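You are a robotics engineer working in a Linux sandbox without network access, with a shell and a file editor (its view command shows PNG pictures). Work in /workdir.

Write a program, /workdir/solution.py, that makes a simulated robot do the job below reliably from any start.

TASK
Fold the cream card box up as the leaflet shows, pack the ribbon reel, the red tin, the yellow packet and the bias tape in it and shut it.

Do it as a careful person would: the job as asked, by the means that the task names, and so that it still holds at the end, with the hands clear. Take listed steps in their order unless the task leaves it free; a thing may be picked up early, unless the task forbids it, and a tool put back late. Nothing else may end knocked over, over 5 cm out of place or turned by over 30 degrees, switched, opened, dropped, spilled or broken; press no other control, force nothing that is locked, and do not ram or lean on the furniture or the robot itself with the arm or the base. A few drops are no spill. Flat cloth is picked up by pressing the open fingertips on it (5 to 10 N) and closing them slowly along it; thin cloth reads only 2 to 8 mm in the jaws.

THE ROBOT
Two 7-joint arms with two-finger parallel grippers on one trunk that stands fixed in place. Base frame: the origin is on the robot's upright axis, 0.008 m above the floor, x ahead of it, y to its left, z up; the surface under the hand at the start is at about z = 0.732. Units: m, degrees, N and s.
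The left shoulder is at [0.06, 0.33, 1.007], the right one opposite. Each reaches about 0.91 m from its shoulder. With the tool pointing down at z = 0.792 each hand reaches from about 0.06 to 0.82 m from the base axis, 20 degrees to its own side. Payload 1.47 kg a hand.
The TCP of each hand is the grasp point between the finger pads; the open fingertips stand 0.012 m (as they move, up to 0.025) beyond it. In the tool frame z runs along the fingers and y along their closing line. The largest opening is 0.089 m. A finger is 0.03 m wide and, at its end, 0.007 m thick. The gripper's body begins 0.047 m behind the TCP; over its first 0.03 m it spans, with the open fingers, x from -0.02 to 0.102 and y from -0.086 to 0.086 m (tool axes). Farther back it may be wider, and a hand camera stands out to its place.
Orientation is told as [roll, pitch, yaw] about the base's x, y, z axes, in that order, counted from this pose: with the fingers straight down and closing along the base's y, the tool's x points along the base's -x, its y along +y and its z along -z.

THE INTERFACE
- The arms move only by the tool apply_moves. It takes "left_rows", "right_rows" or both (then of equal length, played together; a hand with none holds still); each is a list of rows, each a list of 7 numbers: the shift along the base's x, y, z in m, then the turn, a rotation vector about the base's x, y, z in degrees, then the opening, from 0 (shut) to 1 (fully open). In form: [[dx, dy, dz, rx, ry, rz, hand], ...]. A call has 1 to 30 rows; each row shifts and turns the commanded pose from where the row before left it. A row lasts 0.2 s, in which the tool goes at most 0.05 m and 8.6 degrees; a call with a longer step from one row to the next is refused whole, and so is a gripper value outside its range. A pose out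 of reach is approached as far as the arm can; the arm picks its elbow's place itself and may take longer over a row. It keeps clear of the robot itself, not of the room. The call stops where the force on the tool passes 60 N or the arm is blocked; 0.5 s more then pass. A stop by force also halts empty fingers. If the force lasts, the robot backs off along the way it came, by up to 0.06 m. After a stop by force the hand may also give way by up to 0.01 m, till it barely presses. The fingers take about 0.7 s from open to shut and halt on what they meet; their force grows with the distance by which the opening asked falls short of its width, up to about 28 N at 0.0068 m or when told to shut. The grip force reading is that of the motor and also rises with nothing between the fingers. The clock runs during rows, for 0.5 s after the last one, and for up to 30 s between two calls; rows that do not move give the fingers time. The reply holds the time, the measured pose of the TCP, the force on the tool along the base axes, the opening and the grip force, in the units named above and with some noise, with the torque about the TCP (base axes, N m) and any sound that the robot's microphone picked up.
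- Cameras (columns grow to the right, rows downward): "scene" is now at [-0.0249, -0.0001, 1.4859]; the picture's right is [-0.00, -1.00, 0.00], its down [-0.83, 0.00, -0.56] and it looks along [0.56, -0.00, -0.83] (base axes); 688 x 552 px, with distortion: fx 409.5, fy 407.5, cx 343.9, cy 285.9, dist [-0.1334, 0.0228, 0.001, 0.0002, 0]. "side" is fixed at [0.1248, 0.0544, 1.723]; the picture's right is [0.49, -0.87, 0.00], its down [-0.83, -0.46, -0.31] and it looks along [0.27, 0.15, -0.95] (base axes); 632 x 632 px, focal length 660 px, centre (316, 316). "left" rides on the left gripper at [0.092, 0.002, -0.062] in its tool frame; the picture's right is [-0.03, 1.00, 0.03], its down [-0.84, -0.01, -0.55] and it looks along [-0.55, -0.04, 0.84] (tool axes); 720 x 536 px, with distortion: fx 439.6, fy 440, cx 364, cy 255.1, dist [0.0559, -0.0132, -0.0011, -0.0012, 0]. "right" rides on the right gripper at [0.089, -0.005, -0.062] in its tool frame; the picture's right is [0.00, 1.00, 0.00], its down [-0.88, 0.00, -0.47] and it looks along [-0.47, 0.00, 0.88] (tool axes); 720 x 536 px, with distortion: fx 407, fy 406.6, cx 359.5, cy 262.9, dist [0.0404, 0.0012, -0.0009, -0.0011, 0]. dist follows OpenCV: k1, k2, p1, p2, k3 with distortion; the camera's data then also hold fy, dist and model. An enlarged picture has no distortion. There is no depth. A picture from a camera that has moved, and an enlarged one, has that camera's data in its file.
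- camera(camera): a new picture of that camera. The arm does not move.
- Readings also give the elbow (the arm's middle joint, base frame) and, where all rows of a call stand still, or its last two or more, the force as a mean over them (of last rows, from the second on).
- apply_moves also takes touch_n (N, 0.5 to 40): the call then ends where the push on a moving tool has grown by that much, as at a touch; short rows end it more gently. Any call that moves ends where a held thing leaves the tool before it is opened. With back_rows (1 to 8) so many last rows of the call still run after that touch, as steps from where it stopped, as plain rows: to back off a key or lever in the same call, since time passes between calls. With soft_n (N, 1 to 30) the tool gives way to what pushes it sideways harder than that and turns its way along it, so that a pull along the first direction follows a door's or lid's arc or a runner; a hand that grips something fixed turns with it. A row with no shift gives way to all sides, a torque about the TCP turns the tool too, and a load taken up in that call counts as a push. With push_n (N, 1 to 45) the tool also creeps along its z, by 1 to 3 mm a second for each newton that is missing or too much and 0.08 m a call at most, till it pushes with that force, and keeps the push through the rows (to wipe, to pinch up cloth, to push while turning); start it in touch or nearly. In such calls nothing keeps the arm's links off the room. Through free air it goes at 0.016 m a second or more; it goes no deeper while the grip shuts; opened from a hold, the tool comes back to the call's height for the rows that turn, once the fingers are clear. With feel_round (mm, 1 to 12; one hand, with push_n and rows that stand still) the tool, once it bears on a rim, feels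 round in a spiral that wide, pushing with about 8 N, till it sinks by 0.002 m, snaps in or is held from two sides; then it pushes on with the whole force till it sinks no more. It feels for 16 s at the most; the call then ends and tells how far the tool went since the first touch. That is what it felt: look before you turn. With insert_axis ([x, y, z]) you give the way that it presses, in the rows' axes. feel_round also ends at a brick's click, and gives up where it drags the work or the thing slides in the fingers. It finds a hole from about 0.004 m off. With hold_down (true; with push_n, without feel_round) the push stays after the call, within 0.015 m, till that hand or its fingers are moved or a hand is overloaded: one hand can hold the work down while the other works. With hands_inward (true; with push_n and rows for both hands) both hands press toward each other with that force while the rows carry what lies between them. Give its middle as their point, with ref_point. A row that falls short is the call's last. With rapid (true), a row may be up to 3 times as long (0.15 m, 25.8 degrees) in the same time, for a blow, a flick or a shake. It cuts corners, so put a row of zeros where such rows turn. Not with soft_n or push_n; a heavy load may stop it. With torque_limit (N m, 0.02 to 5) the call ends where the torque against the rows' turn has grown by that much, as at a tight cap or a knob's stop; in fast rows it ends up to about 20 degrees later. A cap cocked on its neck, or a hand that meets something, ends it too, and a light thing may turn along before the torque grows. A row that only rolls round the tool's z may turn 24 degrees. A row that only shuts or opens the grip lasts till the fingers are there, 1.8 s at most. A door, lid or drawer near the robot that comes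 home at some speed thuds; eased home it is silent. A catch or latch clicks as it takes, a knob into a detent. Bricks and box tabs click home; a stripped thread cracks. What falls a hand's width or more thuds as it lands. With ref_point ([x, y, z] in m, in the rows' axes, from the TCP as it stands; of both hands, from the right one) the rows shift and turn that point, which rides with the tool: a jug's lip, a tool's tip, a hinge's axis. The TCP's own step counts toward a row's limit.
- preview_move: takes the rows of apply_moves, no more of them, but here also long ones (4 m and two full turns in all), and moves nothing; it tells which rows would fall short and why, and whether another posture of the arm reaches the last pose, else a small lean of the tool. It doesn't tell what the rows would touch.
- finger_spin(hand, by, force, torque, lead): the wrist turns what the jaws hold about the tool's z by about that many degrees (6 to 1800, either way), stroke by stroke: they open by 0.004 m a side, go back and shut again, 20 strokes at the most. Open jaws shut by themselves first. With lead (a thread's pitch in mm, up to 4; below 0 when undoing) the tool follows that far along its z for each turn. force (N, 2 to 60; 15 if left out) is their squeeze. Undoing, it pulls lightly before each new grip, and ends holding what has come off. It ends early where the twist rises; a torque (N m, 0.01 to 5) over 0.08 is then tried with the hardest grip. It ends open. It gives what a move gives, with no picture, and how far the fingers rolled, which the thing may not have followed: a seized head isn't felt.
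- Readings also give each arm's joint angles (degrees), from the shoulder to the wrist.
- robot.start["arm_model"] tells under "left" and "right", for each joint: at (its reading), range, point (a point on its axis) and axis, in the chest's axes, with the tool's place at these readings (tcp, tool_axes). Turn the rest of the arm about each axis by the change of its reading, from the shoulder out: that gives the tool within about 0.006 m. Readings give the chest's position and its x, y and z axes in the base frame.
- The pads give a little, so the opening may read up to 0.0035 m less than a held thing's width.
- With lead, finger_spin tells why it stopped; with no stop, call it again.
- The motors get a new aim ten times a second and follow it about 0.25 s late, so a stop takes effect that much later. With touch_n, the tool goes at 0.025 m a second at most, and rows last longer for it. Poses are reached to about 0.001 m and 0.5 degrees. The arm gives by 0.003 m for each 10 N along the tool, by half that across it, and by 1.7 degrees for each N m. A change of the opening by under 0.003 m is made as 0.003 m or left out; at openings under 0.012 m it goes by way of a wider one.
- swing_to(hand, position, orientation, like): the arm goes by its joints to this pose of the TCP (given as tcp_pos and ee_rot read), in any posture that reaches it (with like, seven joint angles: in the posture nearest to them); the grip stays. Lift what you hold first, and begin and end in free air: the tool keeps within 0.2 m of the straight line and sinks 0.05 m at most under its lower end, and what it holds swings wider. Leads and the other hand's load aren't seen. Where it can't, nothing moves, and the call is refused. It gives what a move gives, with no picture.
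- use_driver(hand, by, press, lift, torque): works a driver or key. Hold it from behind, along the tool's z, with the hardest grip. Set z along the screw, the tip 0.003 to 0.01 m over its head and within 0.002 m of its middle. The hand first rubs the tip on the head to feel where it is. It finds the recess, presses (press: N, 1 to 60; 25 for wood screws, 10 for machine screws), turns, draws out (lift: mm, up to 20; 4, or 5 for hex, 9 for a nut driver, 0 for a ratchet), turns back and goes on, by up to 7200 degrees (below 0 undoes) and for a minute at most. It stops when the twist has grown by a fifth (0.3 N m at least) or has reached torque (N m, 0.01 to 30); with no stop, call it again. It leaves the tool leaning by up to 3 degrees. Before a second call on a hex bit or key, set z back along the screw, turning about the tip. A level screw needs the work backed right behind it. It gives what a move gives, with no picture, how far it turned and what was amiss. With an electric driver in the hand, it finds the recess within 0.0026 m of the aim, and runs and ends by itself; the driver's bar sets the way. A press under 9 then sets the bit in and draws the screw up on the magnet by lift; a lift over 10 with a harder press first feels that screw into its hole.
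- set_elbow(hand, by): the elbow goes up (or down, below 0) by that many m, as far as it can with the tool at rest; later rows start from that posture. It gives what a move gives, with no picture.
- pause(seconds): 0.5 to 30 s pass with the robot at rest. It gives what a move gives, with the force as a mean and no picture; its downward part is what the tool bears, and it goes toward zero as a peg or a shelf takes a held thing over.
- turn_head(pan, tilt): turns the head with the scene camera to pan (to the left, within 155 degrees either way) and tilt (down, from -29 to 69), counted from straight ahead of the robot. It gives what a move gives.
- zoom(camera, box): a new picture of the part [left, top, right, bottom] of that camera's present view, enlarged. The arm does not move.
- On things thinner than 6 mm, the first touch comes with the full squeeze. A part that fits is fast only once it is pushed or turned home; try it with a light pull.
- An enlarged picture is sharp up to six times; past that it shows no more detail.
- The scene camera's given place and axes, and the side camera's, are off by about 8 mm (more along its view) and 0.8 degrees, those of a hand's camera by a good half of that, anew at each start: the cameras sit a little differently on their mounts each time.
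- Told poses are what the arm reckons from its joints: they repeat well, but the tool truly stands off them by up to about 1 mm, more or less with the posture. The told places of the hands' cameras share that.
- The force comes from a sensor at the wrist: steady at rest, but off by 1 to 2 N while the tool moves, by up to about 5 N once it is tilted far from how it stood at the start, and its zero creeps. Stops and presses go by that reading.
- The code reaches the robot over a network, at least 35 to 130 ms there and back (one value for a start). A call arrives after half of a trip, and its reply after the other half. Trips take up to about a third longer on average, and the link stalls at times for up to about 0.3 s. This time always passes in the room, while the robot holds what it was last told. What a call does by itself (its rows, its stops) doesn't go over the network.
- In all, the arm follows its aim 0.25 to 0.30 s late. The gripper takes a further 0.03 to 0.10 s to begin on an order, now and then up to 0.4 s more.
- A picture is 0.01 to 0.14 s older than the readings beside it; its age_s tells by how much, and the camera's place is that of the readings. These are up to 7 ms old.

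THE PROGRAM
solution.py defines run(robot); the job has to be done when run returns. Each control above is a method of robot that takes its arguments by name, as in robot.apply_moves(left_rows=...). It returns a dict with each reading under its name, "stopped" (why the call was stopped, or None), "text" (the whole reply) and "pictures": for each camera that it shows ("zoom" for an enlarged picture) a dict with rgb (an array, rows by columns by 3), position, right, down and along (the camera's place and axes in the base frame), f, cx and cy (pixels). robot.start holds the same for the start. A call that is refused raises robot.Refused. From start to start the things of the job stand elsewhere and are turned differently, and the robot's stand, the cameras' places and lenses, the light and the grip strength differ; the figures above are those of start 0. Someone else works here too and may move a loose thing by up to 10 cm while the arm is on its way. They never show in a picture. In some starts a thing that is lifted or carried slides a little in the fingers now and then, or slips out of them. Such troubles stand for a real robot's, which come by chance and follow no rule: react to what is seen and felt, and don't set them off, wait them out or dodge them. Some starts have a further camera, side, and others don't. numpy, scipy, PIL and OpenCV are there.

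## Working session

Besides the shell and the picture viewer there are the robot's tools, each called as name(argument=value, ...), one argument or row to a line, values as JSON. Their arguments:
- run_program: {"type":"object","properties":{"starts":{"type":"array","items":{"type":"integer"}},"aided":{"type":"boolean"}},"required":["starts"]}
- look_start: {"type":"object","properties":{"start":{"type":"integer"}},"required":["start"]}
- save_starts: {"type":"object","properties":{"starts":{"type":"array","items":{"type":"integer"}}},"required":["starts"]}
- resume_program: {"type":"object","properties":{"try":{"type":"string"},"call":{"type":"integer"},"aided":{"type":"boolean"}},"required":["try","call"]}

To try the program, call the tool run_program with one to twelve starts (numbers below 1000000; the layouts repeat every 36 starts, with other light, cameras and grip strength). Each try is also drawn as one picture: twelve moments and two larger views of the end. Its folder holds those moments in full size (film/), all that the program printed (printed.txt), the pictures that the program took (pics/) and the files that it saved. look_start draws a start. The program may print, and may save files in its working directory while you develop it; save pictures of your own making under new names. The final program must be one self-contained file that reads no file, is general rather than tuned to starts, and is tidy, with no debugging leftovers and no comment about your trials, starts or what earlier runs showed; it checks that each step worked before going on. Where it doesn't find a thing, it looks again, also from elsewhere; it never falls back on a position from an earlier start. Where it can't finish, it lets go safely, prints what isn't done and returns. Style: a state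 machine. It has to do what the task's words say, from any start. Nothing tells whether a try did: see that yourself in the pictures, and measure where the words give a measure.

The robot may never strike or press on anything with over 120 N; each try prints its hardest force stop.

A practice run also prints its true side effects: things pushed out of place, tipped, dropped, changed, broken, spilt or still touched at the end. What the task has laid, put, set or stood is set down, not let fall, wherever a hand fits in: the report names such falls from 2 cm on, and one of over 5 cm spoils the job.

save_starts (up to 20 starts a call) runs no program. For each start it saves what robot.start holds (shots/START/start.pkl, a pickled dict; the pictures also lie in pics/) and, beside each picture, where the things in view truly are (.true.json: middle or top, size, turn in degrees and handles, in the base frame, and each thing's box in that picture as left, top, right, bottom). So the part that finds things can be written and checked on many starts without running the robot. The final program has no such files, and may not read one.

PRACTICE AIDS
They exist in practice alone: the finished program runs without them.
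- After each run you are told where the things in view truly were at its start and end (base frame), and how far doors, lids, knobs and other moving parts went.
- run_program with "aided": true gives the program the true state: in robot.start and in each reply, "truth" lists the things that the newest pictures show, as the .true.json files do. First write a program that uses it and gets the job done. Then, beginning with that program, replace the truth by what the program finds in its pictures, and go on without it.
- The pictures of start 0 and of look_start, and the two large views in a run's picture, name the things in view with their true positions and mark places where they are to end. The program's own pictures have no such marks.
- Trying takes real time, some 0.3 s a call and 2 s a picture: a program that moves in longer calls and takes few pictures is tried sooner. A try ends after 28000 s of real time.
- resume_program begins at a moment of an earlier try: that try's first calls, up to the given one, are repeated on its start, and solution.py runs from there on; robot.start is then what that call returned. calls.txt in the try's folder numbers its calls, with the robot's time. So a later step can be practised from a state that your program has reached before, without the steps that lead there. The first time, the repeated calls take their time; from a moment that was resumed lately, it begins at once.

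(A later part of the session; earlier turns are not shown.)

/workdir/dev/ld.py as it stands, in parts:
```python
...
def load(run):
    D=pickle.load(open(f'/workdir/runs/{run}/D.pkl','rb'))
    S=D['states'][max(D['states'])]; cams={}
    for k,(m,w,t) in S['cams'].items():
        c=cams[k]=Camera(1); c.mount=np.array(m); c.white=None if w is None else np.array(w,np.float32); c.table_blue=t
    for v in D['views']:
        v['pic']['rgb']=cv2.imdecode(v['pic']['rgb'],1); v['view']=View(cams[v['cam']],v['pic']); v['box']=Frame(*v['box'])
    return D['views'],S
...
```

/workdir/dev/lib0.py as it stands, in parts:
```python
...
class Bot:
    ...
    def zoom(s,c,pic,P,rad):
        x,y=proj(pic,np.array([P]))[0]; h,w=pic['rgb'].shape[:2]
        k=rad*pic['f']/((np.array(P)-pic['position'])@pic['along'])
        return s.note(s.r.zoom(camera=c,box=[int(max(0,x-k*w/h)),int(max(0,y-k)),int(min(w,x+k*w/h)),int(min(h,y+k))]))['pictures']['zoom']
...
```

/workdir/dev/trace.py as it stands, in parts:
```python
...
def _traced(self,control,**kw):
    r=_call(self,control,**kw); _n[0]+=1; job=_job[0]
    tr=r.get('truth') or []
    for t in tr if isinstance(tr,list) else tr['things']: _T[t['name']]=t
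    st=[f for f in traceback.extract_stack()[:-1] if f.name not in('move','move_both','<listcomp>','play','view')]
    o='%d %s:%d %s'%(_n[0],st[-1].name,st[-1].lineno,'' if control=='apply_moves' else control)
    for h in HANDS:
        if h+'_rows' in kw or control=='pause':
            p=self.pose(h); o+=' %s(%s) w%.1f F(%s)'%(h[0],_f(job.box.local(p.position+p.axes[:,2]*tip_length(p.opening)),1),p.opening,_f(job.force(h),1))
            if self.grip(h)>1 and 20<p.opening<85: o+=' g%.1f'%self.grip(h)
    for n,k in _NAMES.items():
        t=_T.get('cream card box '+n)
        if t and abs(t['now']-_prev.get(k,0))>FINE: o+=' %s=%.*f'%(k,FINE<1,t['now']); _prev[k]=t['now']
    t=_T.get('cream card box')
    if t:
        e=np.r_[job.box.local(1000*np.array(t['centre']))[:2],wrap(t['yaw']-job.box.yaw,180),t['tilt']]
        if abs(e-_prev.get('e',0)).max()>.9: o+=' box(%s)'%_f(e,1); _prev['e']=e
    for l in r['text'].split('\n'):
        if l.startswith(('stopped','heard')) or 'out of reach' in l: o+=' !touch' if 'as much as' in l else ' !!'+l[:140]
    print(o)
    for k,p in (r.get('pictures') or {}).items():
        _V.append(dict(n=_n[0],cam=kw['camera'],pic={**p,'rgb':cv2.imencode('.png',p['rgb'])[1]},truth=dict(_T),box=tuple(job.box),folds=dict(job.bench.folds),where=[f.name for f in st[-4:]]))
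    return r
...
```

resume_program(
  try="121_start1036",
  call=265,
  aided=true,
)

```text
start 1036: the program ran to its end; ended at 588 s after 2 calls; force stops 0; side effects: none; picture: runs/124_start1036/film.png
truly, at the start (base frame, m): cream card box middle [0.602, 0.215, 0.739], turned -11.0 degrees; ribbon reel middle [0.366, -0.017, 0.748], turned -81.0 degrees; cream card box inside top [0.602, 0.216, 0.74], turned -11.0 degrees; red tin middle [0.468, -0.032, 0.746], turned -63.0 degrees; yellow packet middle [0.649, -0.203, 0.746], turned -12.0 degrees; bias tape middle [0.519, -0.153, 0.747], turned -174.0 degrees; cream card box left front ear middle [0.47, 0.131, 0.739], turned to -0.0 degrees (shut 90.0, open 0.0); cream card box left side middle [0.491, 0.236, 0.739], turned to -0.0 degrees (shut 90.0, open 0.0); cream card box front wall middle [0.581, 0.108, 0.739], turned to -0.0 degrees (shut 90.0, open 0.0); cream card box wall top middle [0.575, 0.079, 0.739], turned to -0.0 degrees (shut 90.0, open 0.0); cream card box inner wall middle [0.57, 0.05, 0.739], turned to -0.0 degrees (shut 90.0, open 0.0); cream card box left back ear middle [0.511, 0.342, 0.739], turned to 0.0 degrees (shut 90.0, open 0.0); cream card box back wall middle [0.622, 0.321, 0.739], turned to -0.0 degrees (shut 90.0, open 0.0); cream card box right front ear middle [0.692, 0.088, 0.739], turned to -0.0 degrees (shut 90.0, open 0.0); cream card box right side middle [0.713, 0.193, 0.739], turned to -0.0 degrees (shut 90.0, open 0.0); cream card box left lid wing middle [0.542, 0.445, 0.739], turned to 0.0 degrees (shut 90.0, open 0.0)
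truly, at the end (base frame, m): cream card box middle [0.482, 0.012, 0.739], turned 5.0 degrees; ribbon reel middle [0.363, -0.087, 0.748], turned -81.0 degrees; cream card box inside top [0.482, 0.014, 0.74], turned 5.0 degrees; red tin middle [0.42, -0.155, 0.746], turned -63.0 degrees; yellow packet middle [0.649, -0.203, 0.746], turned -12.0 degrees; bias tape middle [0.519, -0.153, 0.747], turned -174.0 degrees; cream card box lid flap middle [0.464, 0.218, 0.919], turned to 47.4 degrees (shut 90.0, open 0.0); cream card box wall top middle [0.489, -0.066, 0.792], turned to 84.7 degrees (shut 90.0, open 0.0); cream card box lid middle [0.467, 0.178, 0.836], turned to 13.8 degrees (shut 90.0, open 0.0); cream card box front wall middle [0.489, -0.069, 0.766], turned to 89.5 degrees (shut 90.0, open 0.0); cream card box inner wall middle [0.488, -0.062, 0.766], turned to 94.5 degrees (shut 90.0, open 0.0); cream card box right lid wing middle [0.55, 0.17, 0.85], turned to 92.3 degrees (shut 90.0, open 0.0); cream card box left lid wing middle [0.388, 0.156, 0.85], turned to 92.0 degrees (shut 90.0, open 0.0); cream card box left side middle [0.395, 0.005, 0.766], turned to 89.0 degrees (shut 90.0, open 0.0); cream card box right side middle [0.568, 0.02, 0.766], turned to 89.0 degrees (shut 90.0, open 0.0); cream card box back wall middle [0.473, 0.114, 0.756], turned to 40.6 degrees (shut 90.0, open 0.0)
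truly, parts that move: cream card box left front ear turns from 90 (shut) to 0 (open) degrees: -0 at the start, -0 to -0 on the way, -0 at the end; cream card box left side turns from 90 (shut) to 0 (open) degrees: -0 at the start, -0 to 89 on the way, 89 at the end; cream card box front wall turns from 90 (shut) to 0 (open) degrees: -0 at the start, -0 to 89.5 on the way, 89.5 at the end; cream card box wall top turns from 90 (shut) to 0 (open) degrees: -0 at the start, -0 to 84.7 on the way, 84.7 at the end; cream card box inner wall turns from 90 (shut) to 0 (open) degrees: -0 at the start, -0 to 94.5 on the way, 94.5 at the end; cream card box left back ear turns from 90 (shut) to 0 (open) degrees: 0 at the start, 0 to 92.5 on the way, 92.5 at the end; cream card box back wall turns from 90 (shut) to 0 (open) degrees: -0 at the start, -0 to 90.5 on the way, 40.6 at the end; cream card box right front ear turns from 90 (shut) to 0 (open) degrees: -0 at the start, -0 to -0 on the way, -0 at the end
left_tcp_pos: [0.4574, 0.2876, 0.8929]
left_force: [-0.3, 0.0, 0.3]
left_width: 0.0
right_tcp_pos: [0.4896, -0.0882, 0.893]
right_force: [-0.1, 0.2, -0.3]
right_width: 0.0
```

resume_program(
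  try="121_start1036",
  call=266,
  aided=true,
)

```text
start 1036: the program ran to its end; ended at 591 s after 2 calls; force stops 0; side effects: none; picture: runs/125_start1036/film.png
truly, at the start (base frame, m): cream card box middle [0.602, 0.215, 0.739], turned -11.0 degrees; ribbon reel middle [0.366, -0.017, 0.748], turned -81.0 degrees; cream card box inside top [0.602, 0.216, 0.74], turned -11.0 degrees; red tin middle [0.468, -0.032, 0.746], turned -63.0 degrees; yellow packet middle [0.649, -0.203, 0.746], turned -12.0 degrees; bias tape middle [0.519, -0.153, 0.747], turned -174.0 degrees; cream card box left front ear middle [0.47, 0.131, 0.739], turned to -0.0 degrees (shut 90.0, open 0.0); cream card box left side middle [0.491, 0.236, 0.739], turned to -0.0 degrees (shut 90.0, open 0.0); cream card box front wall middle [0.581, 0.108, 0.739], turned to -0.0 degrees (shut 90.0, open 0.0); cream card box wall top middle [0.575, 0.079, 0.739], turned to -0.0 degrees (shut 90.0, open 0.0); cream card box inner wall middle [0.57, 0.05, 0.739], turned to -0.0 degrees (shut 90.0, open 0.0); cream card box left back ear middle [0.511, 0.342, 0.739], turned to 0.0 degrees (shut 90.0, open 0.0); cream card box back wall middle [0.622, 0.321, 0.739], turned to -0.0 degrees (shut 90.0, open 0.0); cream card box right front ear middle [0.692, 0.088, 0.739], turned to -0.0 degrees (shut 90.0, open 0.0); cream card box right side middle [0.713, 0.193, 0.739], turned to -0.0 degrees (shut 90.0, open 0.0); cream card box left lid wing middle [0.542, 0.445, 0.739], turned to 0.0 degrees (shut 90.0, open 0.0)
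truly, at the end (base frame, m): cream card box middle [0.482, 0.012, 0.739], turned 5.0 degrees; ribbon reel middle [0.363, -0.087, 0.748], turned -81.0 degrees; cream card box inside top [0.482, 0.014, 0.74], turned 5.0 degrees; red tin middle [0.42, -0.155, 0.746], turned -63.0 degrees; yellow packet middle [0.649, -0.203, 0.746], turned -12.0 degrees; bias tape middle [0.519, -0.153, 0.747], turned -174.0 degrees; cream card box wall top middle [0.489, -0.066, 0.792], turned to 84.7 degrees (shut 90.0, open 0.0); cream card box front wall middle [0.489, -0.069, 0.766], turned to 89.5 degrees (shut 90.0, open 0.0); cream card box inner wall middle [0.488, -0.062, 0.766], turned to 94.5 degrees (shut 90.0, open 0.0); cream card box left side middle [0.395, 0.005, 0.766], turned to 89.0 degrees (shut 90.0, open 0.0); cream card box right side middle [0.568, 0.02, 0.766], turned to 89.0 degrees (shut 90.0, open 0.0); cream card box right back ear middle [0.533, 0.09, 0.766], turned to 100.2 degrees (shut 90.0, open 0.0); cream card box left back ear middle [0.418, 0.084, 0.766], turned to 92.5 degrees (shut 90.0, open 0.0); cream card box back wall middle [0.473, 0.114, 0.756], turned to 40.6 degrees (shut 90.0, open 0.0); cream card box left lid wing middle [0.388, 0.156, 0.85], turned to 92.0 degrees (shut 90.0, open 0.0); cream card box right lid wing middle [0.55, 0.17, 0.85], turned to 92.3 degrees (shut 90.0, open 0.0)
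truly, parts that move: cream card box left front ear turns from 90 (shut) to 0 (open) degrees: -0 at the start, -0 to -0 on the way, -0 at the end; cream card box left side turns from 90 (shut) to 0 (open) degrees: -0 at the start, -0 to 89 on the way, 89 at the end; cream card box front wall turns from 90 (shut) to 0 (open) degrees: -0 at the start, -0 to 89.5 on the way, 89.5 at the end; cream card box wall top turns from 90 (shut) to 0 (open) degrees: -0 at the start, -0 to 84.7 on the way, 84.7 at the end; cream card box inner wall turns from 90 (shut) to 0 (open) degrees: -0 at the start, -0 to 94.5 on the way, 94.5 at the end; cream card box left back ear turns from 90 (shut) to 0 (open) degrees: 0 at the start, 0 to 92.5 on the way, 92.5 at the end; cream card box back wall turns from 90 (shut) to 0 (open) degrees: -0 at the start, -0 to 90.5 on the way, 40.6 at the end; cream card box right front ear turns from 90 (shut) to 0 (open) degrees: -0 at the start, -0 to -0 on the way, -0 at the end
left_tcp_pos: [0.2803, 0.4699, 1.0205]
left_force: [-0.3, 0.4, 0.5]
left_width: 0.0
right_tcp_pos: [0.4896, -0.088, 0.8929]
right_force: [-0.1, 0.0, -0.1]
right_width: 0.0
```

resume_program(
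  try="121_start1036",
  call=267,
  aided=true,
)

```text
start 1036: the program ran to its end; ended at 594 s after 2 calls; force stops 0; side effects: none; picture: runs/126_start1036/film.png
truly, at the start (base frame, m): cream card box middle [0.602, 0.215, 0.739], turned -11.0 degrees; ribbon reel middle [0.366, -0.017, 0.748], turned -81.0 degrees; cream card box inside top [0.602, 0.216, 0.74], turned -11.0 degrees; red tin middle [0.468, -0.032, 0.746], turned -63.0 degrees; yellow packet middle [0.649, -0.203, 0.746], turned -12.0 degrees; bias tape middle [0.519, -0.153, 0.747], turned -174.0 degrees; cream card box left front ear middle [0.47, 0.131, 0.739], turned to -0.0 degrees (shut 90.0, open 0.0); cream card box left side middle [0.491, 0.236, 0.739], turned to -0.0 degrees (shut 90.0, open 0.0); cream card box front wall middle [0.581, 0.108, 0.739], turned to -0.0 degrees (shut 90.0, open 0.0); cream card box wall top middle [0.575, 0.079, 0.739], turned to -0.0 degrees (shut 90.0, open 0.0); cream card box inner wall middle [0.57, 0.05, 0.739], turned to -0.0 degrees (shut 90.0, open 0.0); cream card box left back ear middle [0.511, 0.342, 0.739], turned to 0.0 degrees (shut 90.0, open 0.0); cream card box back wall middle [0.622, 0.321, 0.739], turned to -0.0 degrees (shut 90.0, open 0.0); cream card box right front ear middle [0.692, 0.088, 0.739], turned to -0.0 degrees (shut 90.0, open 0.0); cream card box right side middle [0.713, 0.193, 0.739], turned to -0.0 degrees (shut 90.0, open 0.0); cream card box left lid wing middle [0.542, 0.445, 0.739], turned to 0.0 degrees (shut 90.0, open 0.0)
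truly, at the end (base frame, m): cream card box middle [0.482, 0.012, 0.739], turned 5.0 degrees; ribbon reel middle [0.363, -0.087, 0.748], turned -81.0 degrees; cream card box inside top [0.482, 0.014, 0.74], turned 5.0 degrees; red tin middle [0.42, -0.155, 0.746], turned -63.0 degrees; yellow packet middle [0.649, -0.203, 0.746], turned -12.0 degrees; bias tape middle [0.519, -0.153, 0.747], turned -174.0 degrees; cream card box lid flap middle [0.464, 0.218, 0.919], turned to 47.4 degrees (shut 90.0, open 0.0); cream card box left lid wing middle [0.388, 0.156, 0.85], turned to 92.0 degrees (shut 90.0, open 0.0); cream card box lid middle [0.467, 0.178, 0.836], turned to 13.8 degrees (shut 90.0, open 0.0); cream card box right lid wing middle [0.55, 0.17, 0.85], turned to 92.3 degrees (shut 90.0, open 0.0)
truly, parts that move: cream card box left front ear turns from 90 (shut) to 0 (open) degrees: -0 at the start, -0 to -0 on the way, -0 at the end; cream card box left side turns from 90 (shut) to 0 (open) degrees: -0 at the start, -0 to 89 on the way, 89 at the end; cream card box front wall turns from 90 (shut) to 0 (open) degrees: -0 at the start, -0 to 89.5 on the way, 89.5 at the end; cream card box wall top turns from 90 (shut) to 0 (open) degrees: -0 at the start, -0 to 84.7 on the way, 84.7 at the end; cream card box inner wall turns from 90 (shut) to 0 (open) degrees: -0 at the start, -0 to 94.5 on the way, 94.5 at the end; cream card box left back ear turns from 90 (shut) to 0 (open) degrees: 0 at the start, 0 to 92.5 on the way, 92.5 at the end; cream card box back wall turns from 90 (shut) to 0 (open) degrees: -0 at the start, -0 to 90.5 on the way, 40.6 at the end; cream card box right front ear turns from 90 (shut) to 0 (open) degrees: -0 at the start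, -0 to -0 on the way, -0 at the end
left_tcp_pos: [0.2807, 0.4698, 1.0202]
left_force: [-0.4, 0.2, 0.4]
left_width: 0.0
right_tcp_pos: [0.2799, -0.4694, 1.0196]
right_force: [0.1, 0.2, -0.2]
right_width: 0.0
```

resume_program(
  try="121_start1036",
  call=269,
  aided=true,
)

```text
start 1036: the program ran to its end; ended at 598 s after 2 calls; force stops 0; side effects: none; picture: runs/127_start1036/film.png
truly, at the start (base frame, m): cream card box middle [0.602, 0.215, 0.739], turned -11.0 degrees; ribbon reel middle [0.366, -0.017, 0.748], turned -81.0 degrees; cream card box inside top [0.602, 0.216, 0.74], turned -11.0 degrees; red tin middle [0.468, -0.032, 0.746], turned -63.0 degrees; yellow packet middle [0.649, -0.203, 0.746], turned -12.0 degrees; bias tape middle [0.519, -0.153, 0.747], turned -174.0 degrees; cream card box left front ear middle [0.47, 0.131, 0.739], turned to -0.0 degrees (shut 90.0, open 0.0); cream card box left side middle [0.491, 0.236, 0.739], turned to -0.0 degrees (shut 90.0, open 0.0); cream card box front wall middle [0.581, 0.108, 0.739], turned to -0.0 degrees (shut 90.0, open 0.0); cream card box wall top middle [0.575, 0.079, 0.739], turned to -0.0 degrees (shut 90.0, open 0.0); cream card box inner wall middle [0.57, 0.05, 0.739], turned to -0.0 degrees (shut 90.0, open 0.0); cream card box left back ear middle [0.511, 0.342, 0.739], turned to 0.0 degrees (shut 90.0, open 0.0); cream card box back wall middle [0.622, 0.321, 0.739], turned to -0.0 degrees (shut 90.0, open 0.0); cream card box right front ear middle [0.692, 0.088, 0.739], turned to -0.0 degrees (shut 90.0, open 0.0); cream card box right side middle [0.713, 0.193, 0.739], turned to -0.0 degrees (shut 90.0, open 0.0); cream card box left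 lid wing middle [0.542, 0.445, 0.739], turned to 0.0 degrees (shut 90.0, open 0.0)
truly, at the end (base frame, m): cream card box middle [0.482, 0.012, 0.739], turned 5.0 degrees; ribbon reel middle [0.363, -0.087, 0.748], turned -81.0 degrees; cream card box inside top [0.482, 0.014, 0.74], turned 5.0 degrees; red tin middle [0.42, -0.155, 0.746], turned -63.0 degrees; yellow packet middle [0.649, -0.203, 0.746], turned -12.0 degrees; bias tape middle [0.519, -0.153, 0.747], turned -174.0 degrees; cream card box wall top middle [0.489, -0.066, 0.792], turned to 84.7 degrees (shut 90.0, open 0.0); cream card box inner wall middle [0.488, -0.062, 0.766], turned to 94.5 degrees (shut 90.0, open 0.0); cream card box front wall middle [0.489, -0.069, 0.766], turned to 89.5 degrees (shut 90.0, open 0.0); cream card box right front ear middle [0.546, -0.061, 0.766], turned to 89.6 degrees (shut 90.0, open 0.0); cream card box left side middle [0.395, 0.005, 0.766], turned to 89.0 degrees (shut 90.0, open 0.0); cream card box right side middle [0.568, 0.02, 0.766], turned to 89.0 degrees (shut 90.0, open 0.0); cream card box right back ear middle [0.533, 0.09, 0.766], turned to 100.2 degrees (shut 90.0, open 0.0); cream card box left back ear middle [0.418, 0.084, 0.766], turned to 92.5 degrees (shut 90.0, open 0.0); cream card box back wall middle [0.473, 0.114, 0.756], turned to 40.6 degrees (shut 90.0, open 0.0); cream card box left lid wing middle [0.388, 0.156, 0.85], turned to 92.0 degrees (shut 90.0, open 0.0)
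truly, parts that move: cream card box left front ear turns from 90 (shut) to 0 (open) degrees: -0 at the start, -0 to -0 on the way, -0 at the end; cream card box left side turns from 90 (shut) to 0 (open) degrees: -0 at the start, -0 to 89 on the way, 89 at the end; cream card box front wall turns from 90 (shut) to 0 (open) degrees: -0 at the start, -0 to 89.5 on the way, 89.5 at the end; cream card box wall top turns from 90 (shut) to 0 (open) degrees: -0 at the start, -0 to 84.7 on the way, 84.7 at the end; cream card box inner wall turns from 90 (shut) to 0 (open) degrees: -0 at the start, -0 to 94.5 on the way, 94.5 at the end; cream card box left back ear turns from 90 (shut) to 0 (open) degrees: 0 at the start, 0 to 92.5 on the way, 92.5 at the end; cream card box back wall turns from 90 (shut) to 0 (open) degrees: -0 at the start, -0 to 40.6 on the way, 40.6 at the end; cream card box right front ear turns from 90 (shut) to 0 (open) degrees: -0 at the start, -0 to 89.6 on the way, 89.6 at the end
left_tcp_pos: [0.2806, 0.4699, 1.0202]
left_force: [-0.5, 0.4, 0.3]
left_width: 0.0
right_tcp_pos: [0.4861, -0.048, 0.927]
right_force: [0.0, 0.2, -0.1]
right_width: 0.0888
```

```bash
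cd /workdir && python3 - <<'E'
from PIL import Image,ImageDraw
import glob
F=['runs/121_start1036/pics/313_scene.png','runs/121_start1036/pics/320_scene.png']
Z=[glob.glob(f'runs/{r}_start1036/pics/*zoom.png') for r in (126,127)]
ims=[Image.open(f).crop((180,130,500,390)).resize((640,520),Image.LANCZOS) for f in F]+[Image.open(sorted(z)[-1]).resize((640,520)) for z in Z if z]
M=Image.new('RGB',(1280,1040))
for k,i in enumerate(ims):
    ImageDraw.Draw(i).text((4,4),['try 268','try 275','replay 267','replay 269'][k],fill=(255,0,0)); M.paste(i,(640*(k%2),520*(k//2)))
M.save('m.png')
E
```

```text
(no output)
```

View /workdir/m.png

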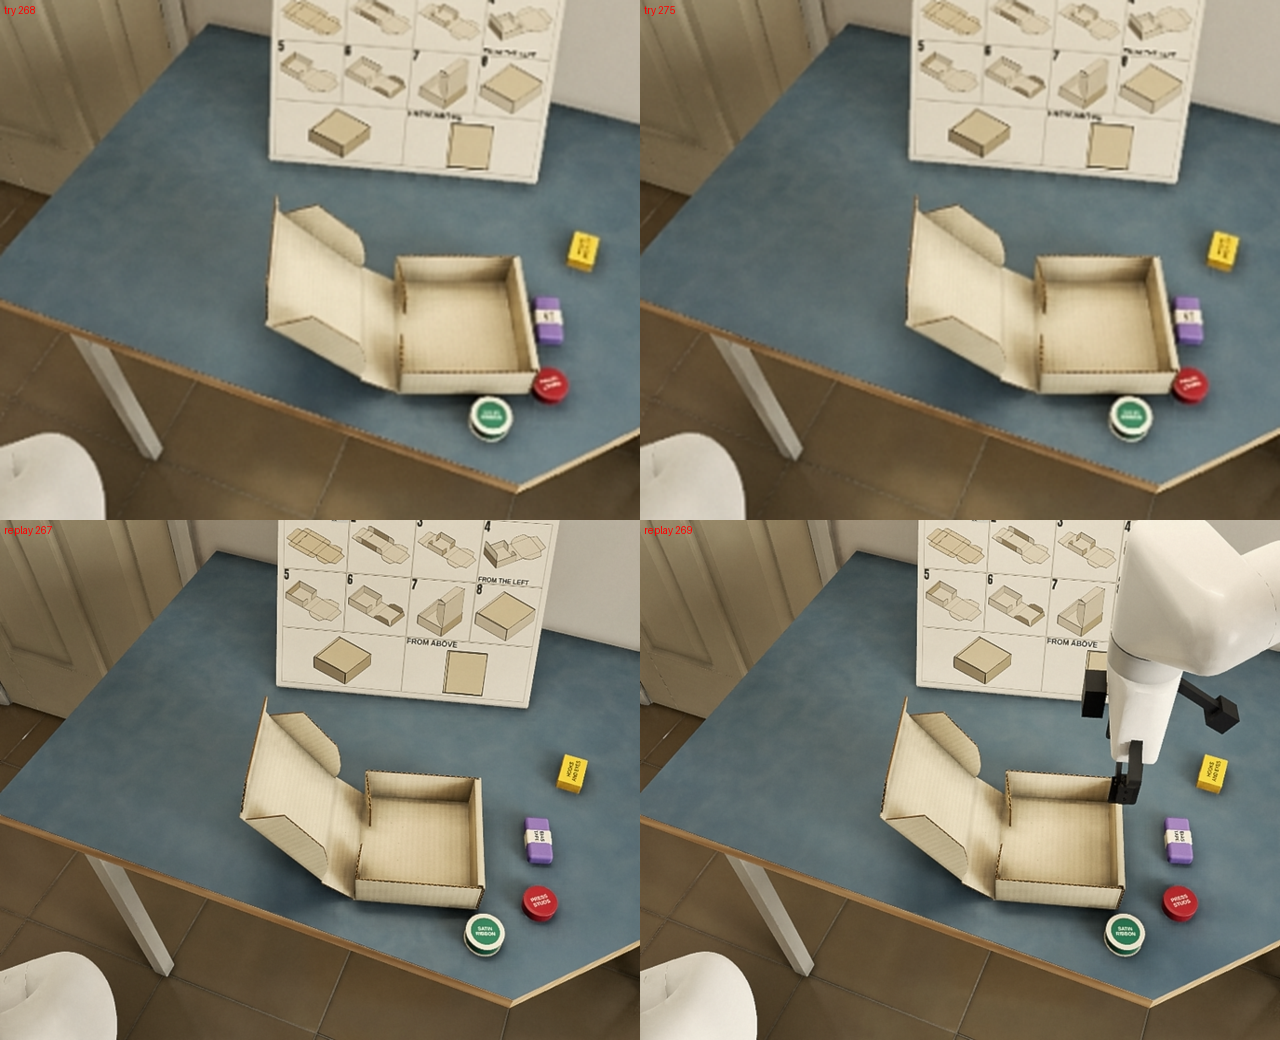

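```bash
cd /workdir && awk '$2>505 && $2<615' runs/117_start1031/calls.txt | sed 's/apply_moves/m/' | tr '\n' ';'; echo; python3 - <<'E'
import glob,json,numpy as np
for d in ('117_start1031','115_start1006'):
    print(d)
    for p in sorted(glob.glob(f'/workdir/runs/{d}/pics/*.json')):
        if 'true' in p or int(p.split('/')[-1][:3])<200: continue
        j=json.load(open(p)); print(' ',p.split('/')[-1][:-5],np.round(np.array(j['position'])*1000).astype(int).tolist(),round(np.degrees(np.arctan2(j['right'][1],j['right'][0]))),end=';')
    print()
E
```

```text
236 505.3 s m;237 507.0 s m;238 507.0 s camera;239 509.2 s m;240 510.8 s m;241 512.6 s m;242 514.3 s m;243 516.1 s m;244 518.1 s m;245 521.9 s m;246 528.1 s m;247 530.8 s m;248 532.2 s m;249 533.2 s m;250 536.8 s m;251 539.1 s m;252 545.7 s m;253 550.9 s m;254 555.0 s m;255 557.2 s m;256 559.4 s m;257 563.1 s swing_to;258 566.1 s swing_to;259 566.2 s camera;260 570.2 s m;261 570.3 s camera;262 572.0 s m;263 572.8 s m;264 572.9 s camera;265 575.5 s m;266 576.3 s m;267 576.4 s camera;268 578.1 s m;269 579.4 s m;270 579.5 s camera;271 580.8 s m;272 582.4 s m;273 584.6 s m;274 588.8 s m;275 592.6 s m;276 594.2 s m;277 595.6 s m;278 597.5 s m;279 597.5 s camera;280 601.5 s m;281 602.4 s m;282 602.5 s camera;283 604.1 s m;284 605.4 s m;285 605.5 s camera;286 606.4 s swing_to;287 608.7 s swing_to;288 608.8 s camera;289 612.4 s m;290 613.7 s m;291 613.8 s camera;
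117_start1031
  202_right [488, -54, 1003] -179;  210_right [567, -173, 1004] -159;  212_left [352, 417, 1002] 24;  220_left [352, 417, 1002] 24;  238_left [353, 416, 1004] 23;  256_left [352, 416, 1004] 23;  259_left [354, 416, 1004] 23;  266_left [353, 416, 1004] 23;  281_right [566, -172, 1003] -159;  305_scene [-29, 5, 1482] -86;  307_right [543, -106, 1003] -159;  310_right [569, -177, 1004] -156;  313_right [421, -90, 934] -119;  316_right [370, -88, 900] -134;  326_right [567, -175, 1003] -156;  329_right [484, -39, 934] -59;  332_right [494, -64, 901] -74;  335_scene [-29, 5, 1482] -86;  338_right [454, -166, 900] -149;  342_right [311, -112, 900] 106;  353_right [568, -174, 1004] -156;  356_right [592, -232, 934] -159;  359_right [592, -232, 902] -159;  368_right [568, -174, 1004] -156;  371_right [425, -261, 935] 172;  374_right [425, -262, 898] 171;  384_right [569, -175, 1004] -156;  387_right [472, -251, 934] -134;  390_right [471, -252, 902] -134;  400_right [567, -175, 1004] -156;  402_right [594, -240, 1004] -156;  419_scene [-29, 5, 1482] -86;  421_right [583, -245, 1004] -159;  443_right [568, -176, 1004] -156;
115_start1006
  200_left [358, 443, 988] 12;  218_left [352, 440, 989] 13;  221_left [360, 443, 988] 11;  227_left [359, 445, 989] 11;  244_right [512, -164, 985] -168;  268_scene [-24, -9, 1488] -97;  270_right [496, -96, 984] -167;  272_right [469, -148, 983] -175;  275_right [549, -184, 914] -168;  278_right [548, -184, 881] -168;  288_right [466, -149, 985] -176;  291_right [398, -287, 914] -153;  294_right [376, -297, 881] -168;  303_right [468, -149, 984] -175;  307_right [557, -224, 915] -119;  310_right [557, -227, 883] -119;  319_right [469, -147, 984] -175;  322_right [306, -238, 914] -169;  325_right [316, -234, 882] -157;  335_right [470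, -147, 984] -175;  337_right [480, -215, 984] -175;  359_right [471, -146, 984] -175;
```

resume_program(
  try="117_start1031",
  call=254,
  aided=true,
)

```text
start 1031: the program ran to its end; ended at 555 s after 2 calls; force stops 0; side effects: notions box is still touched; picture: runs/128_start1031/film.png
truly, at the start (base frame, m): cream card box middle [0.485, 0.16, 0.75], turned -13.0 degrees; ribbon reel middle [0.304, -0.022, 0.758], turned 5.0 degrees; cream card box inside top [0.485, 0.162, 0.752], turned -13.0 degrees; red tin middle [0.402, -0.086, 0.758], turned -107.0 degrees; yellow packet middle [0.536, -0.078, 0.757], turned 168.0 degrees; bias tape middle [0.442, -0.169, 0.758], turned 171.0 degrees; cream card box inner wall middle [0.446, -0.003, 0.75], turned to -0.0 degrees (shut 90.0, open 0.0); cream card box left side middle [0.375, 0.186, 0.75], turned to -0.0 degrees (shut 90.0, open 0.0); cream card box left back ear middle [0.4, 0.291, 0.75], turned to 0.0 degrees (shut 90.0, open 0.0); cream card box wall top middle [0.453, 0.026, 0.75], turned to -0.0 degrees (shut 90.0, open 0.0); cream card box back wall middle [0.51, 0.265, 0.75], turned to -0.0 degrees (shut 90.0, open 0.0); cream card box left front ear middle [0.35, 0.081, 0.75], turned to -0.0 degrees (shut 90.0, open 0.0); cream card box front wall middle [0.46, 0.055, 0.75], turned to -0.0 degrees (shut 90.0, open 0.0); cream card box right front ear middle [0.57, 0.029, 0.75], turned to -0.0 degrees (shut 90.0, open 0.0); cream card box left lid wing middle [0.435, 0.392, 0.75], turned to 0.0 degrees (shut 90.0, open 0.0); cream card box lid middle [0.534, 0.366, 0.75], turned to 0.0 degrees (shut 90.0, open 0.0)
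truly, at the end (base frame, m): cream card box middle [0.49, 0.041, 0.75], turned 20.0 degrees; ribbon reel middle [0.304, -0.022, 0.758], turned 5.0 degrees; cream card box inside top [0.489, 0.042, 0.752], turned 20.0 degrees; red tin middle [0.402, -0.086, 0.758], turned -107.0 degrees; yellow packet middle [0.56, -0.144, 0.757], turned 110.0 degrees; bias tape middle [0.442, -0.169, 0.758], turned 171.0 degrees; cream card box inner wall middle [0.516, -0.029, 0.778], turned to 96.8 degrees (shut 90.0, open 0.0); cream card box front wall middle [0.518, -0.036, 0.777], turned to 89.5 degrees (shut 90.0, open 0.0); cream card box wall top middle [0.517, -0.033, 0.804], turned to 82.4 degrees (shut 90.0, open 0.0); cream card box left front ear middle [0.464, -0.053, 0.777], turned to 89.6 degrees (shut 90.0, open 0.0); cream card box right front ear middle [0.571, -0.013, 0.777], turned to 89.6 degrees (shut 90.0, open 0.0); cream card box lid flap middle [0.419, 0.234, 0.931], turned to 47.5 degrees (shut 90.0, open 0.0); cream card box left side middle [0.409, 0.011, 0.777], turned to 90.3 degrees (shut 90.0, open 0.0); cream card box right side middle [0.571, 0.071, 0.777], turned to 90.0 degrees (shut 90.0, open 0.0); cream card box lid middle [0.433, 0.197, 0.847], turned to 13.9 degrees (shut 90.0, open 0.0); cream card box left back ear middle [0.41, 0.094, 0.777], turned to 91.6 degrees (shut 90.0, open 0.0)
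truly, parts that move: cream card box inner wall turns from 90 (shut) to 0 (open) degrees: -0 at the start, -0 to 132 on the way, 96.8 at the end; cream card box left side turns from 90 (shut) to 0 (open) degrees: -0 at the start, -0 to 150.7 on the way, 90.3 at the end; cream card box left back ear turns from 90 (shut) to 0 (open) degrees: 0 at the start, -43.9 to 172 on the way, 91.6 at the end; cream card box wall top turns from 90 (shut) to 0 (open) degrees: -0 at the start, -0 to 85.6 on the way, 82.4 at the end; cream card box back wall turns from 90 (shut) to 0 (open) degrees: -0 at the start, -0.1 to -0 on the way, -0 at the end; cream card box left front ear turns from 90 (shut) to 0 (open) degrees: -0 at the start, -43.9 to 170.6 on the way, 89.6 at the end; cream card box front wall turns from 90 (shut) to 0 (open) degrees: -0 at the start, -0 to 90.7 on the way, 89.5 at the end; cream card box right front ear turns from 90 (shut) to 0 (open) degrees: -0 at the start, -33.4 to 172 on the way, 89.6 at the end
left_tcp_pos: [0.3943, 0.3007, 0.9035]
left_force: [0.1, 0.1, -0.1]
left_width: 0.0
right_tcp_pos: [0.5024, 0.0016, 0.7794]
right_force: [-2.3, -0.3, 35.4]
right_width: 0.0
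```

resume_program(
  try="117_start1031",
  call=256,
  aided=true,
)

```text
start 1031: the program ran to its end; ended at 560 s after 2 calls; force stops 0; side effects: none; picture: runs/129_start1031/film.png
truly, at the start (base frame, m): cream card box middle [0.485, 0.16, 0.75], turned -13.0 degrees; ribbon reel middle [0.304, -0.022, 0.758], turned 5.0 degrees; cream card box inside top [0.485, 0.162, 0.752], turned -13.0 degrees; red tin middle [0.402, -0.086, 0.758], turned -107.0 degrees; yellow packet middle [0.536, -0.078, 0.757], turned 168.0 degrees; bias tape middle [0.442, -0.169, 0.758], turned 171.0 degrees; cream card box inner wall middle [0.446, -0.003, 0.75], turned to -0.0 degrees (shut 90.0, open 0.0); cream card box left side middle [0.375, 0.186, 0.75], turned to -0.0 degrees (shut 90.0, open 0.0); cream card box left back ear middle [0.4, 0.291, 0.75], turned to 0.0 degrees (shut 90.0, open 0.0); cream card box wall top middle [0.453, 0.026, 0.75], turned to -0.0 degrees (shut 90.0, open 0.0); cream card box back wall middle [0.51, 0.265, 0.75], turned to -0.0 degrees (shut 90.0, open 0.0); cream card box left front ear middle [0.35, 0.081, 0.75], turned to -0.0 degrees (shut 90.0, open 0.0); cream card box front wall middle [0.46, 0.055, 0.75], turned to -0.0 degrees (shut 90.0, open 0.0); cream card box right front ear middle [0.57, 0.029, 0.75], turned to -0.0 degrees (shut 90.0, open 0.0); cream card box left lid wing middle [0.435, 0.392, 0.75], turned to 0.0 degrees (shut 90.0, open 0.0); cream card box lid middle [0.534, 0.366, 0.75], turned to 0.0 degrees (shut 90.0, open 0.0)
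truly, at the end (base frame, m): cream card box middle [0.49, 0.041, 0.75], turned 20.0 degrees; ribbon reel middle [0.304, -0.022, 0.758], turned 5.0 degrees; cream card box inside top [0.489, 0.042, 0.752], turned 20.0 degrees; red tin middle [0.402, -0.086, 0.758], turned -107.0 degrees; yellow packet middle [0.56, -0.144, 0.757], turned 110.0 degrees; bias tape middle [0.442, -0.169, 0.758], turned 171.0 degrees; cream card box lid flap middle [0.419, 0.234, 0.931], turned to 47.5 degrees (shut 90.0, open 0.0); cream card box wall top middle [0.517, -0.033, 0.804], turned to 82.4 degrees (shut 90.0, open 0.0); cream card box lid middle [0.433, 0.197, 0.847], turned to 13.9 degrees (shut 90.0, open 0.0); cream card box front wall middle [0.518, -0.036, 0.777], turned to 89.5 degrees (shut 90.0, open 0.0); cream card box inner wall middle [0.516, -0.029, 0.778], turned to 96.8 degrees (shut 90.0, open 0.0); cream card box right lid wing middle [0.513, 0.211, 0.862], turned to 93.7 degrees (shut 90.0, open 0.0); cream card box left lid wing middle [0.362, 0.155, 0.862], turned to 92.9 degrees (shut 90.0, open 0.0); cream card box left side middle [0.409, 0.011, 0.777], turned to 90.3 degrees (shut 90.0, open 0.0); cream card box right side middle [0.571, 0.071, 0.777], turned to 90.0 degrees (shut 90.0, open 0.0); cream card box back wall middle [0.455, 0.136, 0.768], turned to 40.6 degrees (shut 90.0, open 0.0)
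truly, parts that move: cream card box inner wall turns from 90 (shut) to 0 (open) degrees: -0 at the start, -0 to 96.8 on the way, 96.8 at the end; cream card box left side turns from 90 (shut) to 0 (open) degrees: -0 at the start, -0 to 90.3 on the way, 90.3 at the end; cream card box left back ear turns from 90 (shut) to 0 (open) degrees: 0 at the start, 0 to 0 on the way, 0 at the end; cream card box wall top turns from 90 (shut) to 0 (open) degrees: -0 at the start, -0 to 82.4 on the way, 82.4 at the end; cream card box back wall turns from 90 (shut) to 0 (open) degrees: -0 at the start, -0 to 40.6 on the way, 40.6 at the end; cream card box left front ear turns from 90 (shut) to 0 (open) degrees: -0 at the start, -0 to -0 on the way, -0 at the end; cream card box front wall turns from 90 (shut) to 0 (open) degrees: -0 at the start, -0 to 89.5 on the way, 89.5 at the end; cream card box right front ear turns from 90 (shut) to 0 (open) degrees: -0 at the start, -0 to -0 on the way, -0 at the end
left_tcp_pos: [0.3953, 0.3005, 0.9036]
left_force: [-0.2, 0.1, 0.0]
left_width: 0.0
right_tcp_pos: [0.5242, -0.0529, 0.9026]
right_force: [-1.0, -0.2, 0.2]
right_width: 0.0
```

```bash
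cd /workdir && sed -n 208,222p src/c_arms.py
```

```text
        return np.linalg.norm(self.pose(hand).position - self.aim[hand].position)

    def rise(self, hand, z):
        self.move(hand, [self.aim[hand].no_lower_than(z)])

    def travel(self, hand, goal, z):
        """Go up to height z, across, and down to a goal in free air."""
        above = goal.no_lower_than(z)
        self.move(hand, [self.aim[hand].no_lower_than(z)] * 2 + [above], settle=1)
        if self.lag(hand) > 1.5:
            self.resync(hand)
        if np.linalg.norm(goal.position - self.aim[hand].position) > 0.1:
            self.move(hand, [goal], pace=20)

    def stand_aside(self, hand):
```

resume_program(
  try="117_start1031",
  call=257,
  aided=true,
)

```text
start 1031: the program ran to its end; ended at 563 s after 2 calls; force stops 0; side effects: none; picture: runs/130_start1031/film.png
truly, at the start (base frame, m): cream card box middle [0.485, 0.16, 0.75], turned -13.0 degrees; ribbon reel middle [0.304, -0.022, 0.758], turned 5.0 degrees; cream card box inside top [0.485, 0.162, 0.752], turned -13.0 degrees; red tin middle [0.402, -0.086, 0.758], turned -107.0 degrees; yellow packet middle [0.536, -0.078, 0.757], turned 168.0 degrees; bias tape middle [0.442, -0.169, 0.758], turned 171.0 degrees; cream card box inner wall middle [0.446, -0.003, 0.75], turned to -0.0 degrees (shut 90.0, open 0.0); cream card box left side middle [0.375, 0.186, 0.75], turned to -0.0 degrees (shut 90.0, open 0.0); cream card box left back ear middle [0.4, 0.291, 0.75], turned to 0.0 degrees (shut 90.0, open 0.0); cream card box wall top middle [0.453, 0.026, 0.75], turned to -0.0 degrees (shut 90.0, open 0.0); cream card box back wall middle [0.51, 0.265, 0.75], turned to -0.0 degrees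 (shut 90.0, open 0.0); cream card box left front ear middle [0.35, 0.081, 0.75], turned to -0.0 degrees (shut 90.0, open 0.0); cream card box front wall middle [0.46, 0.055, 0.75], turned to -0.0 degrees (shut 90.0, open 0.0); cream card box right front ear middle [0.57, 0.029, 0.75], turned to -0.0 degrees (shut 90.0, open 0.0); cream card box left lid wing middle [0.435, 0.392, 0.75], turned to 0.0 degrees (shut 90.0, open 0.0); cream card box lid middle [0.534, 0.366, 0.75], turned to 0.0 degrees (shut 90.0, open 0.0)
truly, at the end (base frame, m): cream card box middle [0.49, 0.041, 0.75], turned 20.0 degrees; ribbon reel middle [0.304, -0.022, 0.758], turned 5.0 degrees; cream card box inside top [0.489, 0.042, 0.752], turned 20.0 degrees; red tin middle [0.402, -0.086, 0.758], turned -107.0 degrees; yellow packet middle [0.56, -0.144, 0.757], turned 110.0 degrees; bias tape middle [0.442, -0.169, 0.758], turned 171.0 degrees; cream card box wall top middle [0.517, -0.033, 0.804], turned to 82.4 degrees (shut 90.0, open 0.0); cream card box front wall middle [0.518, -0.036, 0.777], turned to 89.5 degrees (shut 90.0, open 0.0); cream card box inner wall middle [0.516, -0.029, 0.778], turned to 96.8 degrees (shut 90.0, open 0.0); cream card box right side middle [0.571, 0.071, 0.777], turned to 90.0 degrees (shut 90.0, open 0.0); cream card box left side middle [0.409, 0.011, 0.777], turned to 90.3 degrees (shut 90.0, open 0.0); cream card box left back ear middle [0.41, 0.094, 0.777], turned to 91.6 degrees (shut 90.0, open 0.0); cream card box right back ear middle [0.517, 0.133, 0.777], turned to 90.8 degrees (shut 90.0, open 0.0); cream card box back wall middle [0.455, 0.136, 0.768], turned to 40.6 degrees (shut 90.0, open 0.0); cream card box right lid wing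 middle [0.513, 0.211, 0.862], turned to 93.7 degrees (shut 90.0, open 0.0); cream card box left lid wing middle [0.362, 0.155, 0.862], turned to 92.9 degrees (shut 90.0, open 0.0)
truly, parts that move: cream card box inner wall turns from 90 (shut) to 0 (open) degrees: -0 at the start, -0 to 96.8 on the way, 96.8 at the end; cream card box left side turns from 90 (shut) to 0 (open) degrees: -0 at the start, -0 to 90.3 on the way, 90.3 at the end; cream card box left back ear turns from 90 (shut) to 0 (open) degrees: 0 at the start, 0 to 91.6 on the way, 91.6 at the end; cream card box wall top turns from 90 (shut) to 0 (open) degrees: -0 at the start, -0 to 82.4 on the way, 82.4 at the end; cream card box back wall turns from 90 (shut) to 0 (open) degrees: -0 at the start, -0 to 40.6 on the way, 40.6 at the end; cream card box left front ear turns from 90 (shut) to 0 (open) degrees: -0 at the start, -0 to -0 on the way, -0 at the end; cream card box front wall turns from 90 (shut) to 0 (open) degrees: -0 at the start, -0 to 89.5 on the way, 89.5 at the end; cream card box right front ear turns from 90 (shut) to 0 (open) degrees: -0 at the start, -0 to -0 on the way, -0 at the end
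left_tcp_pos: [0.2802, 0.47, 1.0204]
left_force: [0.0, 0.0, 0.2]
left_width: 0.0
right_tcp_pos: [0.5247, -0.0529, 0.9024]
right_force: [-0.7, -0.1, 0.2]
right_width: 0.0
```

resume_program(
  try="117_start1031",
  call=258,
  aided=true,
)

```text
start 1031: the program ran to its end; ended at 566 s after 2 calls; force stops 0; side effects: none; picture: runs/131_start1031/film.png
truly, at the start (base frame, m): cream card box middle [0.485, 0.16, 0.75], turned -13.0 degrees; ribbon reel middle [0.304, -0.022, 0.758], turned 5.0 degrees; cream card box inside top [0.485, 0.162, 0.752], turned -13.0 degrees; red tin middle [0.402, -0.086, 0.758], turned -107.0 degrees; yellow packet middle [0.536, -0.078, 0.757], turned 168.0 degrees; bias tape middle [0.442, -0.169, 0.758], turned 171.0 degrees; cream card box inner wall middle [0.446, -0.003, 0.75], turned to -0.0 degrees (shut 90.0, open 0.0); cream card box left side middle [0.375, 0.186, 0.75], turned to -0.0 degrees (shut 90.0, open 0.0); cream card box left back ear middle [0.4, 0.291, 0.75], turned to 0.0 degrees (shut 90.0, open 0.0); cream card box wall top middle [0.453, 0.026, 0.75], turned to -0.0 degrees (shut 90.0, open 0.0); cream card box back wall middle [0.51, 0.265, 0.75], turned to -0.0 degrees (shut 90.0, open 0.0); cream card box left front ear middle [0.35, 0.081, 0.75], turned to -0.0 degrees (shut 90.0, open 0.0); cream card box front wall middle [0.46, 0.055, 0.75], turned to -0.0 degrees (shut 90.0, open 0.0); cream card box right front ear middle [0.57, 0.029, 0.75], turned to -0.0 degrees (shut 90.0, open 0.0); cream card box left lid wing middle [0.435, 0.392, 0.75], turned to 0.0 degrees (shut 90.0, open 0.0); cream card box lid middle [0.534, 0.366, 0.75], turned to 0.0 degrees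 (shut 90.0, open 0.0)
truly, at the end (base frame, m): cream card box middle [0.49, 0.041, 0.75], turned 20.0 degrees; ribbon reel middle [0.304, -0.022, 0.758], turned 5.0 degrees; cream card box inside top [0.489, 0.042, 0.752], turned 20.0 degrees; red tin middle [0.402, -0.086, 0.758], turned -107.0 degrees; yellow packet middle [0.56, -0.144, 0.757], turned 110.0 degrees; bias tape middle [0.442, -0.169, 0.758], turned 171.0 degrees; cream card box lid flap middle [0.419, 0.234, 0.931], turned to 47.5 degrees (shut 90.0, open 0.0); cream card box lid middle [0.433, 0.197, 0.847], turned to 13.9 degrees (shut 90.0, open 0.0); cream card box left lid wing middle [0.362, 0.155, 0.862], turned to 92.9 degrees (shut 90.0, open 0.0); cream card box right lid wing middle [0.513, 0.211, 0.862], turned to 93.7 degrees (shut 90.0, open 0.0)
truly, parts that move: cream card box inner wall turns from 90 (shut) to 0 (open) degrees: -0 at the start, -0 to 96.8 on the way, 96.8 at the end; cream card box left side turns from 90 (shut) to 0 (open) degrees: -0 at the start, -0 to 90.3 on the way, 90.3 at the end; cream card box left back ear turns from 90 (shut) to 0 (open) degrees: 0 at the start, 0 to 0 on the way, 0 at the end; cream card box wall top turns from 90 (shut) to 0 (open) degrees: -0 at the start, -0 to 82.4 on the way, 82.4 at the end; cream card box back wall turns from 90 (shut) to 0 (open) degrees: -0 at the start, -0 to 40.6 on the way, 40.6 at the end; cream card box left front ear turns from 90 (shut) to 0 (open) degrees: -0 at the start, -0 to -0 on the way, -0 at the end; cream card box front wall turns from 90 (shut) to 0 (open) degrees: -0 at the start, -0 to 89.5 on the way, 89.5 at the end; cream card box right front ear turns from 90 (shut) to 0 (open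) degrees: -0 at the start, -0 to -0 on the way, -0 at the end
left_tcp_pos: [0.2805, 0.4695, 1.0198]
left_force: [0.4, 0.2, 0.3]
left_width: 0.0
right_tcp_pos: [0.28, -0.47, 1.0196]
right_force: [-0.6, -0.2, 0.4]
right_width: 0.0
```

resume_program(
  try="117_start1031",
  call=263,
  aided=true,
)

```text
start 1031: the program ran to its end; ended at 573 s after 2 calls; force stops 0; side effects: none; picture: runs/132_start1031/film.png
truly, at the start (base frame, m): cream card box middle [0.485, 0.16, 0.75], turned -13.0 degrees; ribbon reel middle [0.304, -0.022, 0.758], turned 5.0 degrees; cream card box inside top [0.485, 0.162, 0.752], turned -13.0 degrees; red tin middle [0.402, -0.086, 0.758], turned -107.0 degrees; yellow packet middle [0.536, -0.078, 0.757], turned 168.0 degrees; bias tape middle [0.442, -0.169, 0.758], turned 171.0 degrees; cream card box inner wall middle [0.446, -0.003, 0.75], turned to -0.0 degrees (shut 90.0, open 0.0); cream card box left side middle [0.375, 0.186, 0.75], turned to -0.0 degrees (shut 90.0, open 0.0); cream card box left back ear middle [0.4, 0.291, 0.75], turned to 0.0 degrees (shut 90.0, open 0.0); cream card box wall top middle [0.453, 0.026, 0.75], turned to -0.0 degrees (shut 90.0, open 0.0); cream card box back wall middle [0.51, 0.265, 0.75], turned to -0.0 degrees (shut 90.0, open 0.0); cream card box left front ear middle [0.35, 0.081, 0.75], turned to -0.0 degrees (shut 90.0, open 0.0); cream card box front wall middle [0.46, 0.055, 0.75], turned to -0.0 degrees (shut 90.0, open 0.0); cream card box right front ear middle [0.57, 0.029, 0.75], turned to -0.0 degrees (shut 90.0, open 0.0); cream card box left lid wing middle [0.435, 0.392, 0.75], turned to 0.0 degrees (shut 90.0, open 0.0); cream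 card box lid middle [0.534, 0.366, 0.75], turned to 0.0 degrees (shut 90.0, open 0.0)
truly, at the end (base frame, m): cream card box middle [0.49, 0.041, 0.75], turned 20.0 degrees; ribbon reel middle [0.304, -0.022, 0.758], turned 5.0 degrees; cream card box inside top [0.489, 0.042, 0.752], turned 20.0 degrees; red tin middle [0.402, -0.086, 0.758], turned -107.0 degrees; yellow packet middle [0.56, -0.144, 0.757], turned 110.0 degrees; bias tape middle [0.442, -0.169, 0.758], turned 171.0 degrees; cream card box wall top middle [0.517, -0.033, 0.804], turned to 82.4 degrees (shut 90.0, open 0.0); cream card box front wall middle [0.518, -0.036, 0.777], turned to 89.5 degrees (shut 90.0, open 0.0); cream card box inner wall middle [0.516, -0.029, 0.778], turned to 96.8 degrees (shut 90.0, open 0.0); cream card box left side middle [0.409, 0.011, 0.777], turned to 90.3 degrees (shut 90.0, open 0.0); cream card box right side middle [0.571, 0.071, 0.777], turned to 90.0 degrees (shut 90.0, open 0.0); cream card box left back ear middle [0.41, 0.094, 0.777], turned to 91.6 degrees (shut 90.0, open 0.0); cream card box right back ear middle [0.517, 0.133, 0.777], turned to 90.8 degrees (shut 90.0, open 0.0); cream card box lid flap middle [0.419, 0.234, 0.931], turned to 47.5 degrees (shut 90.0, open 0.0); cream card box back wall middle [0.455, 0.136, 0.768], turned to 40.6 degrees (shut 90.0, open 0.0); cream card box left lid wing middle [0.362, 0.155, 0.862], turned to 92.9 degrees (shut 90.0, open 0.0)
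truly, parts that move: cream card box inner wall turns from 90 (shut) to 0 (open) degrees: -0 at the start, -0 to 96.8 on the way, 96.8 at the end; cream card box left side turns from 90 (shut) to 0 (open) degrees: -0 at the start, -0 to 90.3 on the way, 90.3 at the end; cream card box left back ear turns from 90 (shut) to 0 (open) degrees: 0 at the start, 0 to 91.6 on the way, 91.6 at the end; cream card box wall top turns from 90 (shut) to 0 (open) degrees: -0 at the start, -0 to 82.4 on the way, 82.4 at the end; cream card box back wall turns from 90 (shut) to 0 (open) degrees: -0 at the start, -0 to 40.6 on the way, 40.6 at the end; cream card box left front ear turns from 90 (shut) to 0 (open) degrees: -0 at the start, -0 to -0 on the way, -0 at the end; cream card box front wall turns from 90 (shut) to 0 (open) degrees: -0 at the start, -0 to 89.5 on the way, 89.5 at the end; cream card box right front ear turns from 90 (shut) to 0 (open) degrees: -0 at the start, -0 to -0 on the way, -0 at the end
left_tcp_pos: [0.2805, 0.4696, 1.0198]
left_force: [0.3, 0.4, 0.1]
left_width: 0.0
right_tcp_pos: [0.5324, -0.0892, 0.9385]
right_force: [-1.1, -0.3, 0.2]
right_width: 0.0888
```

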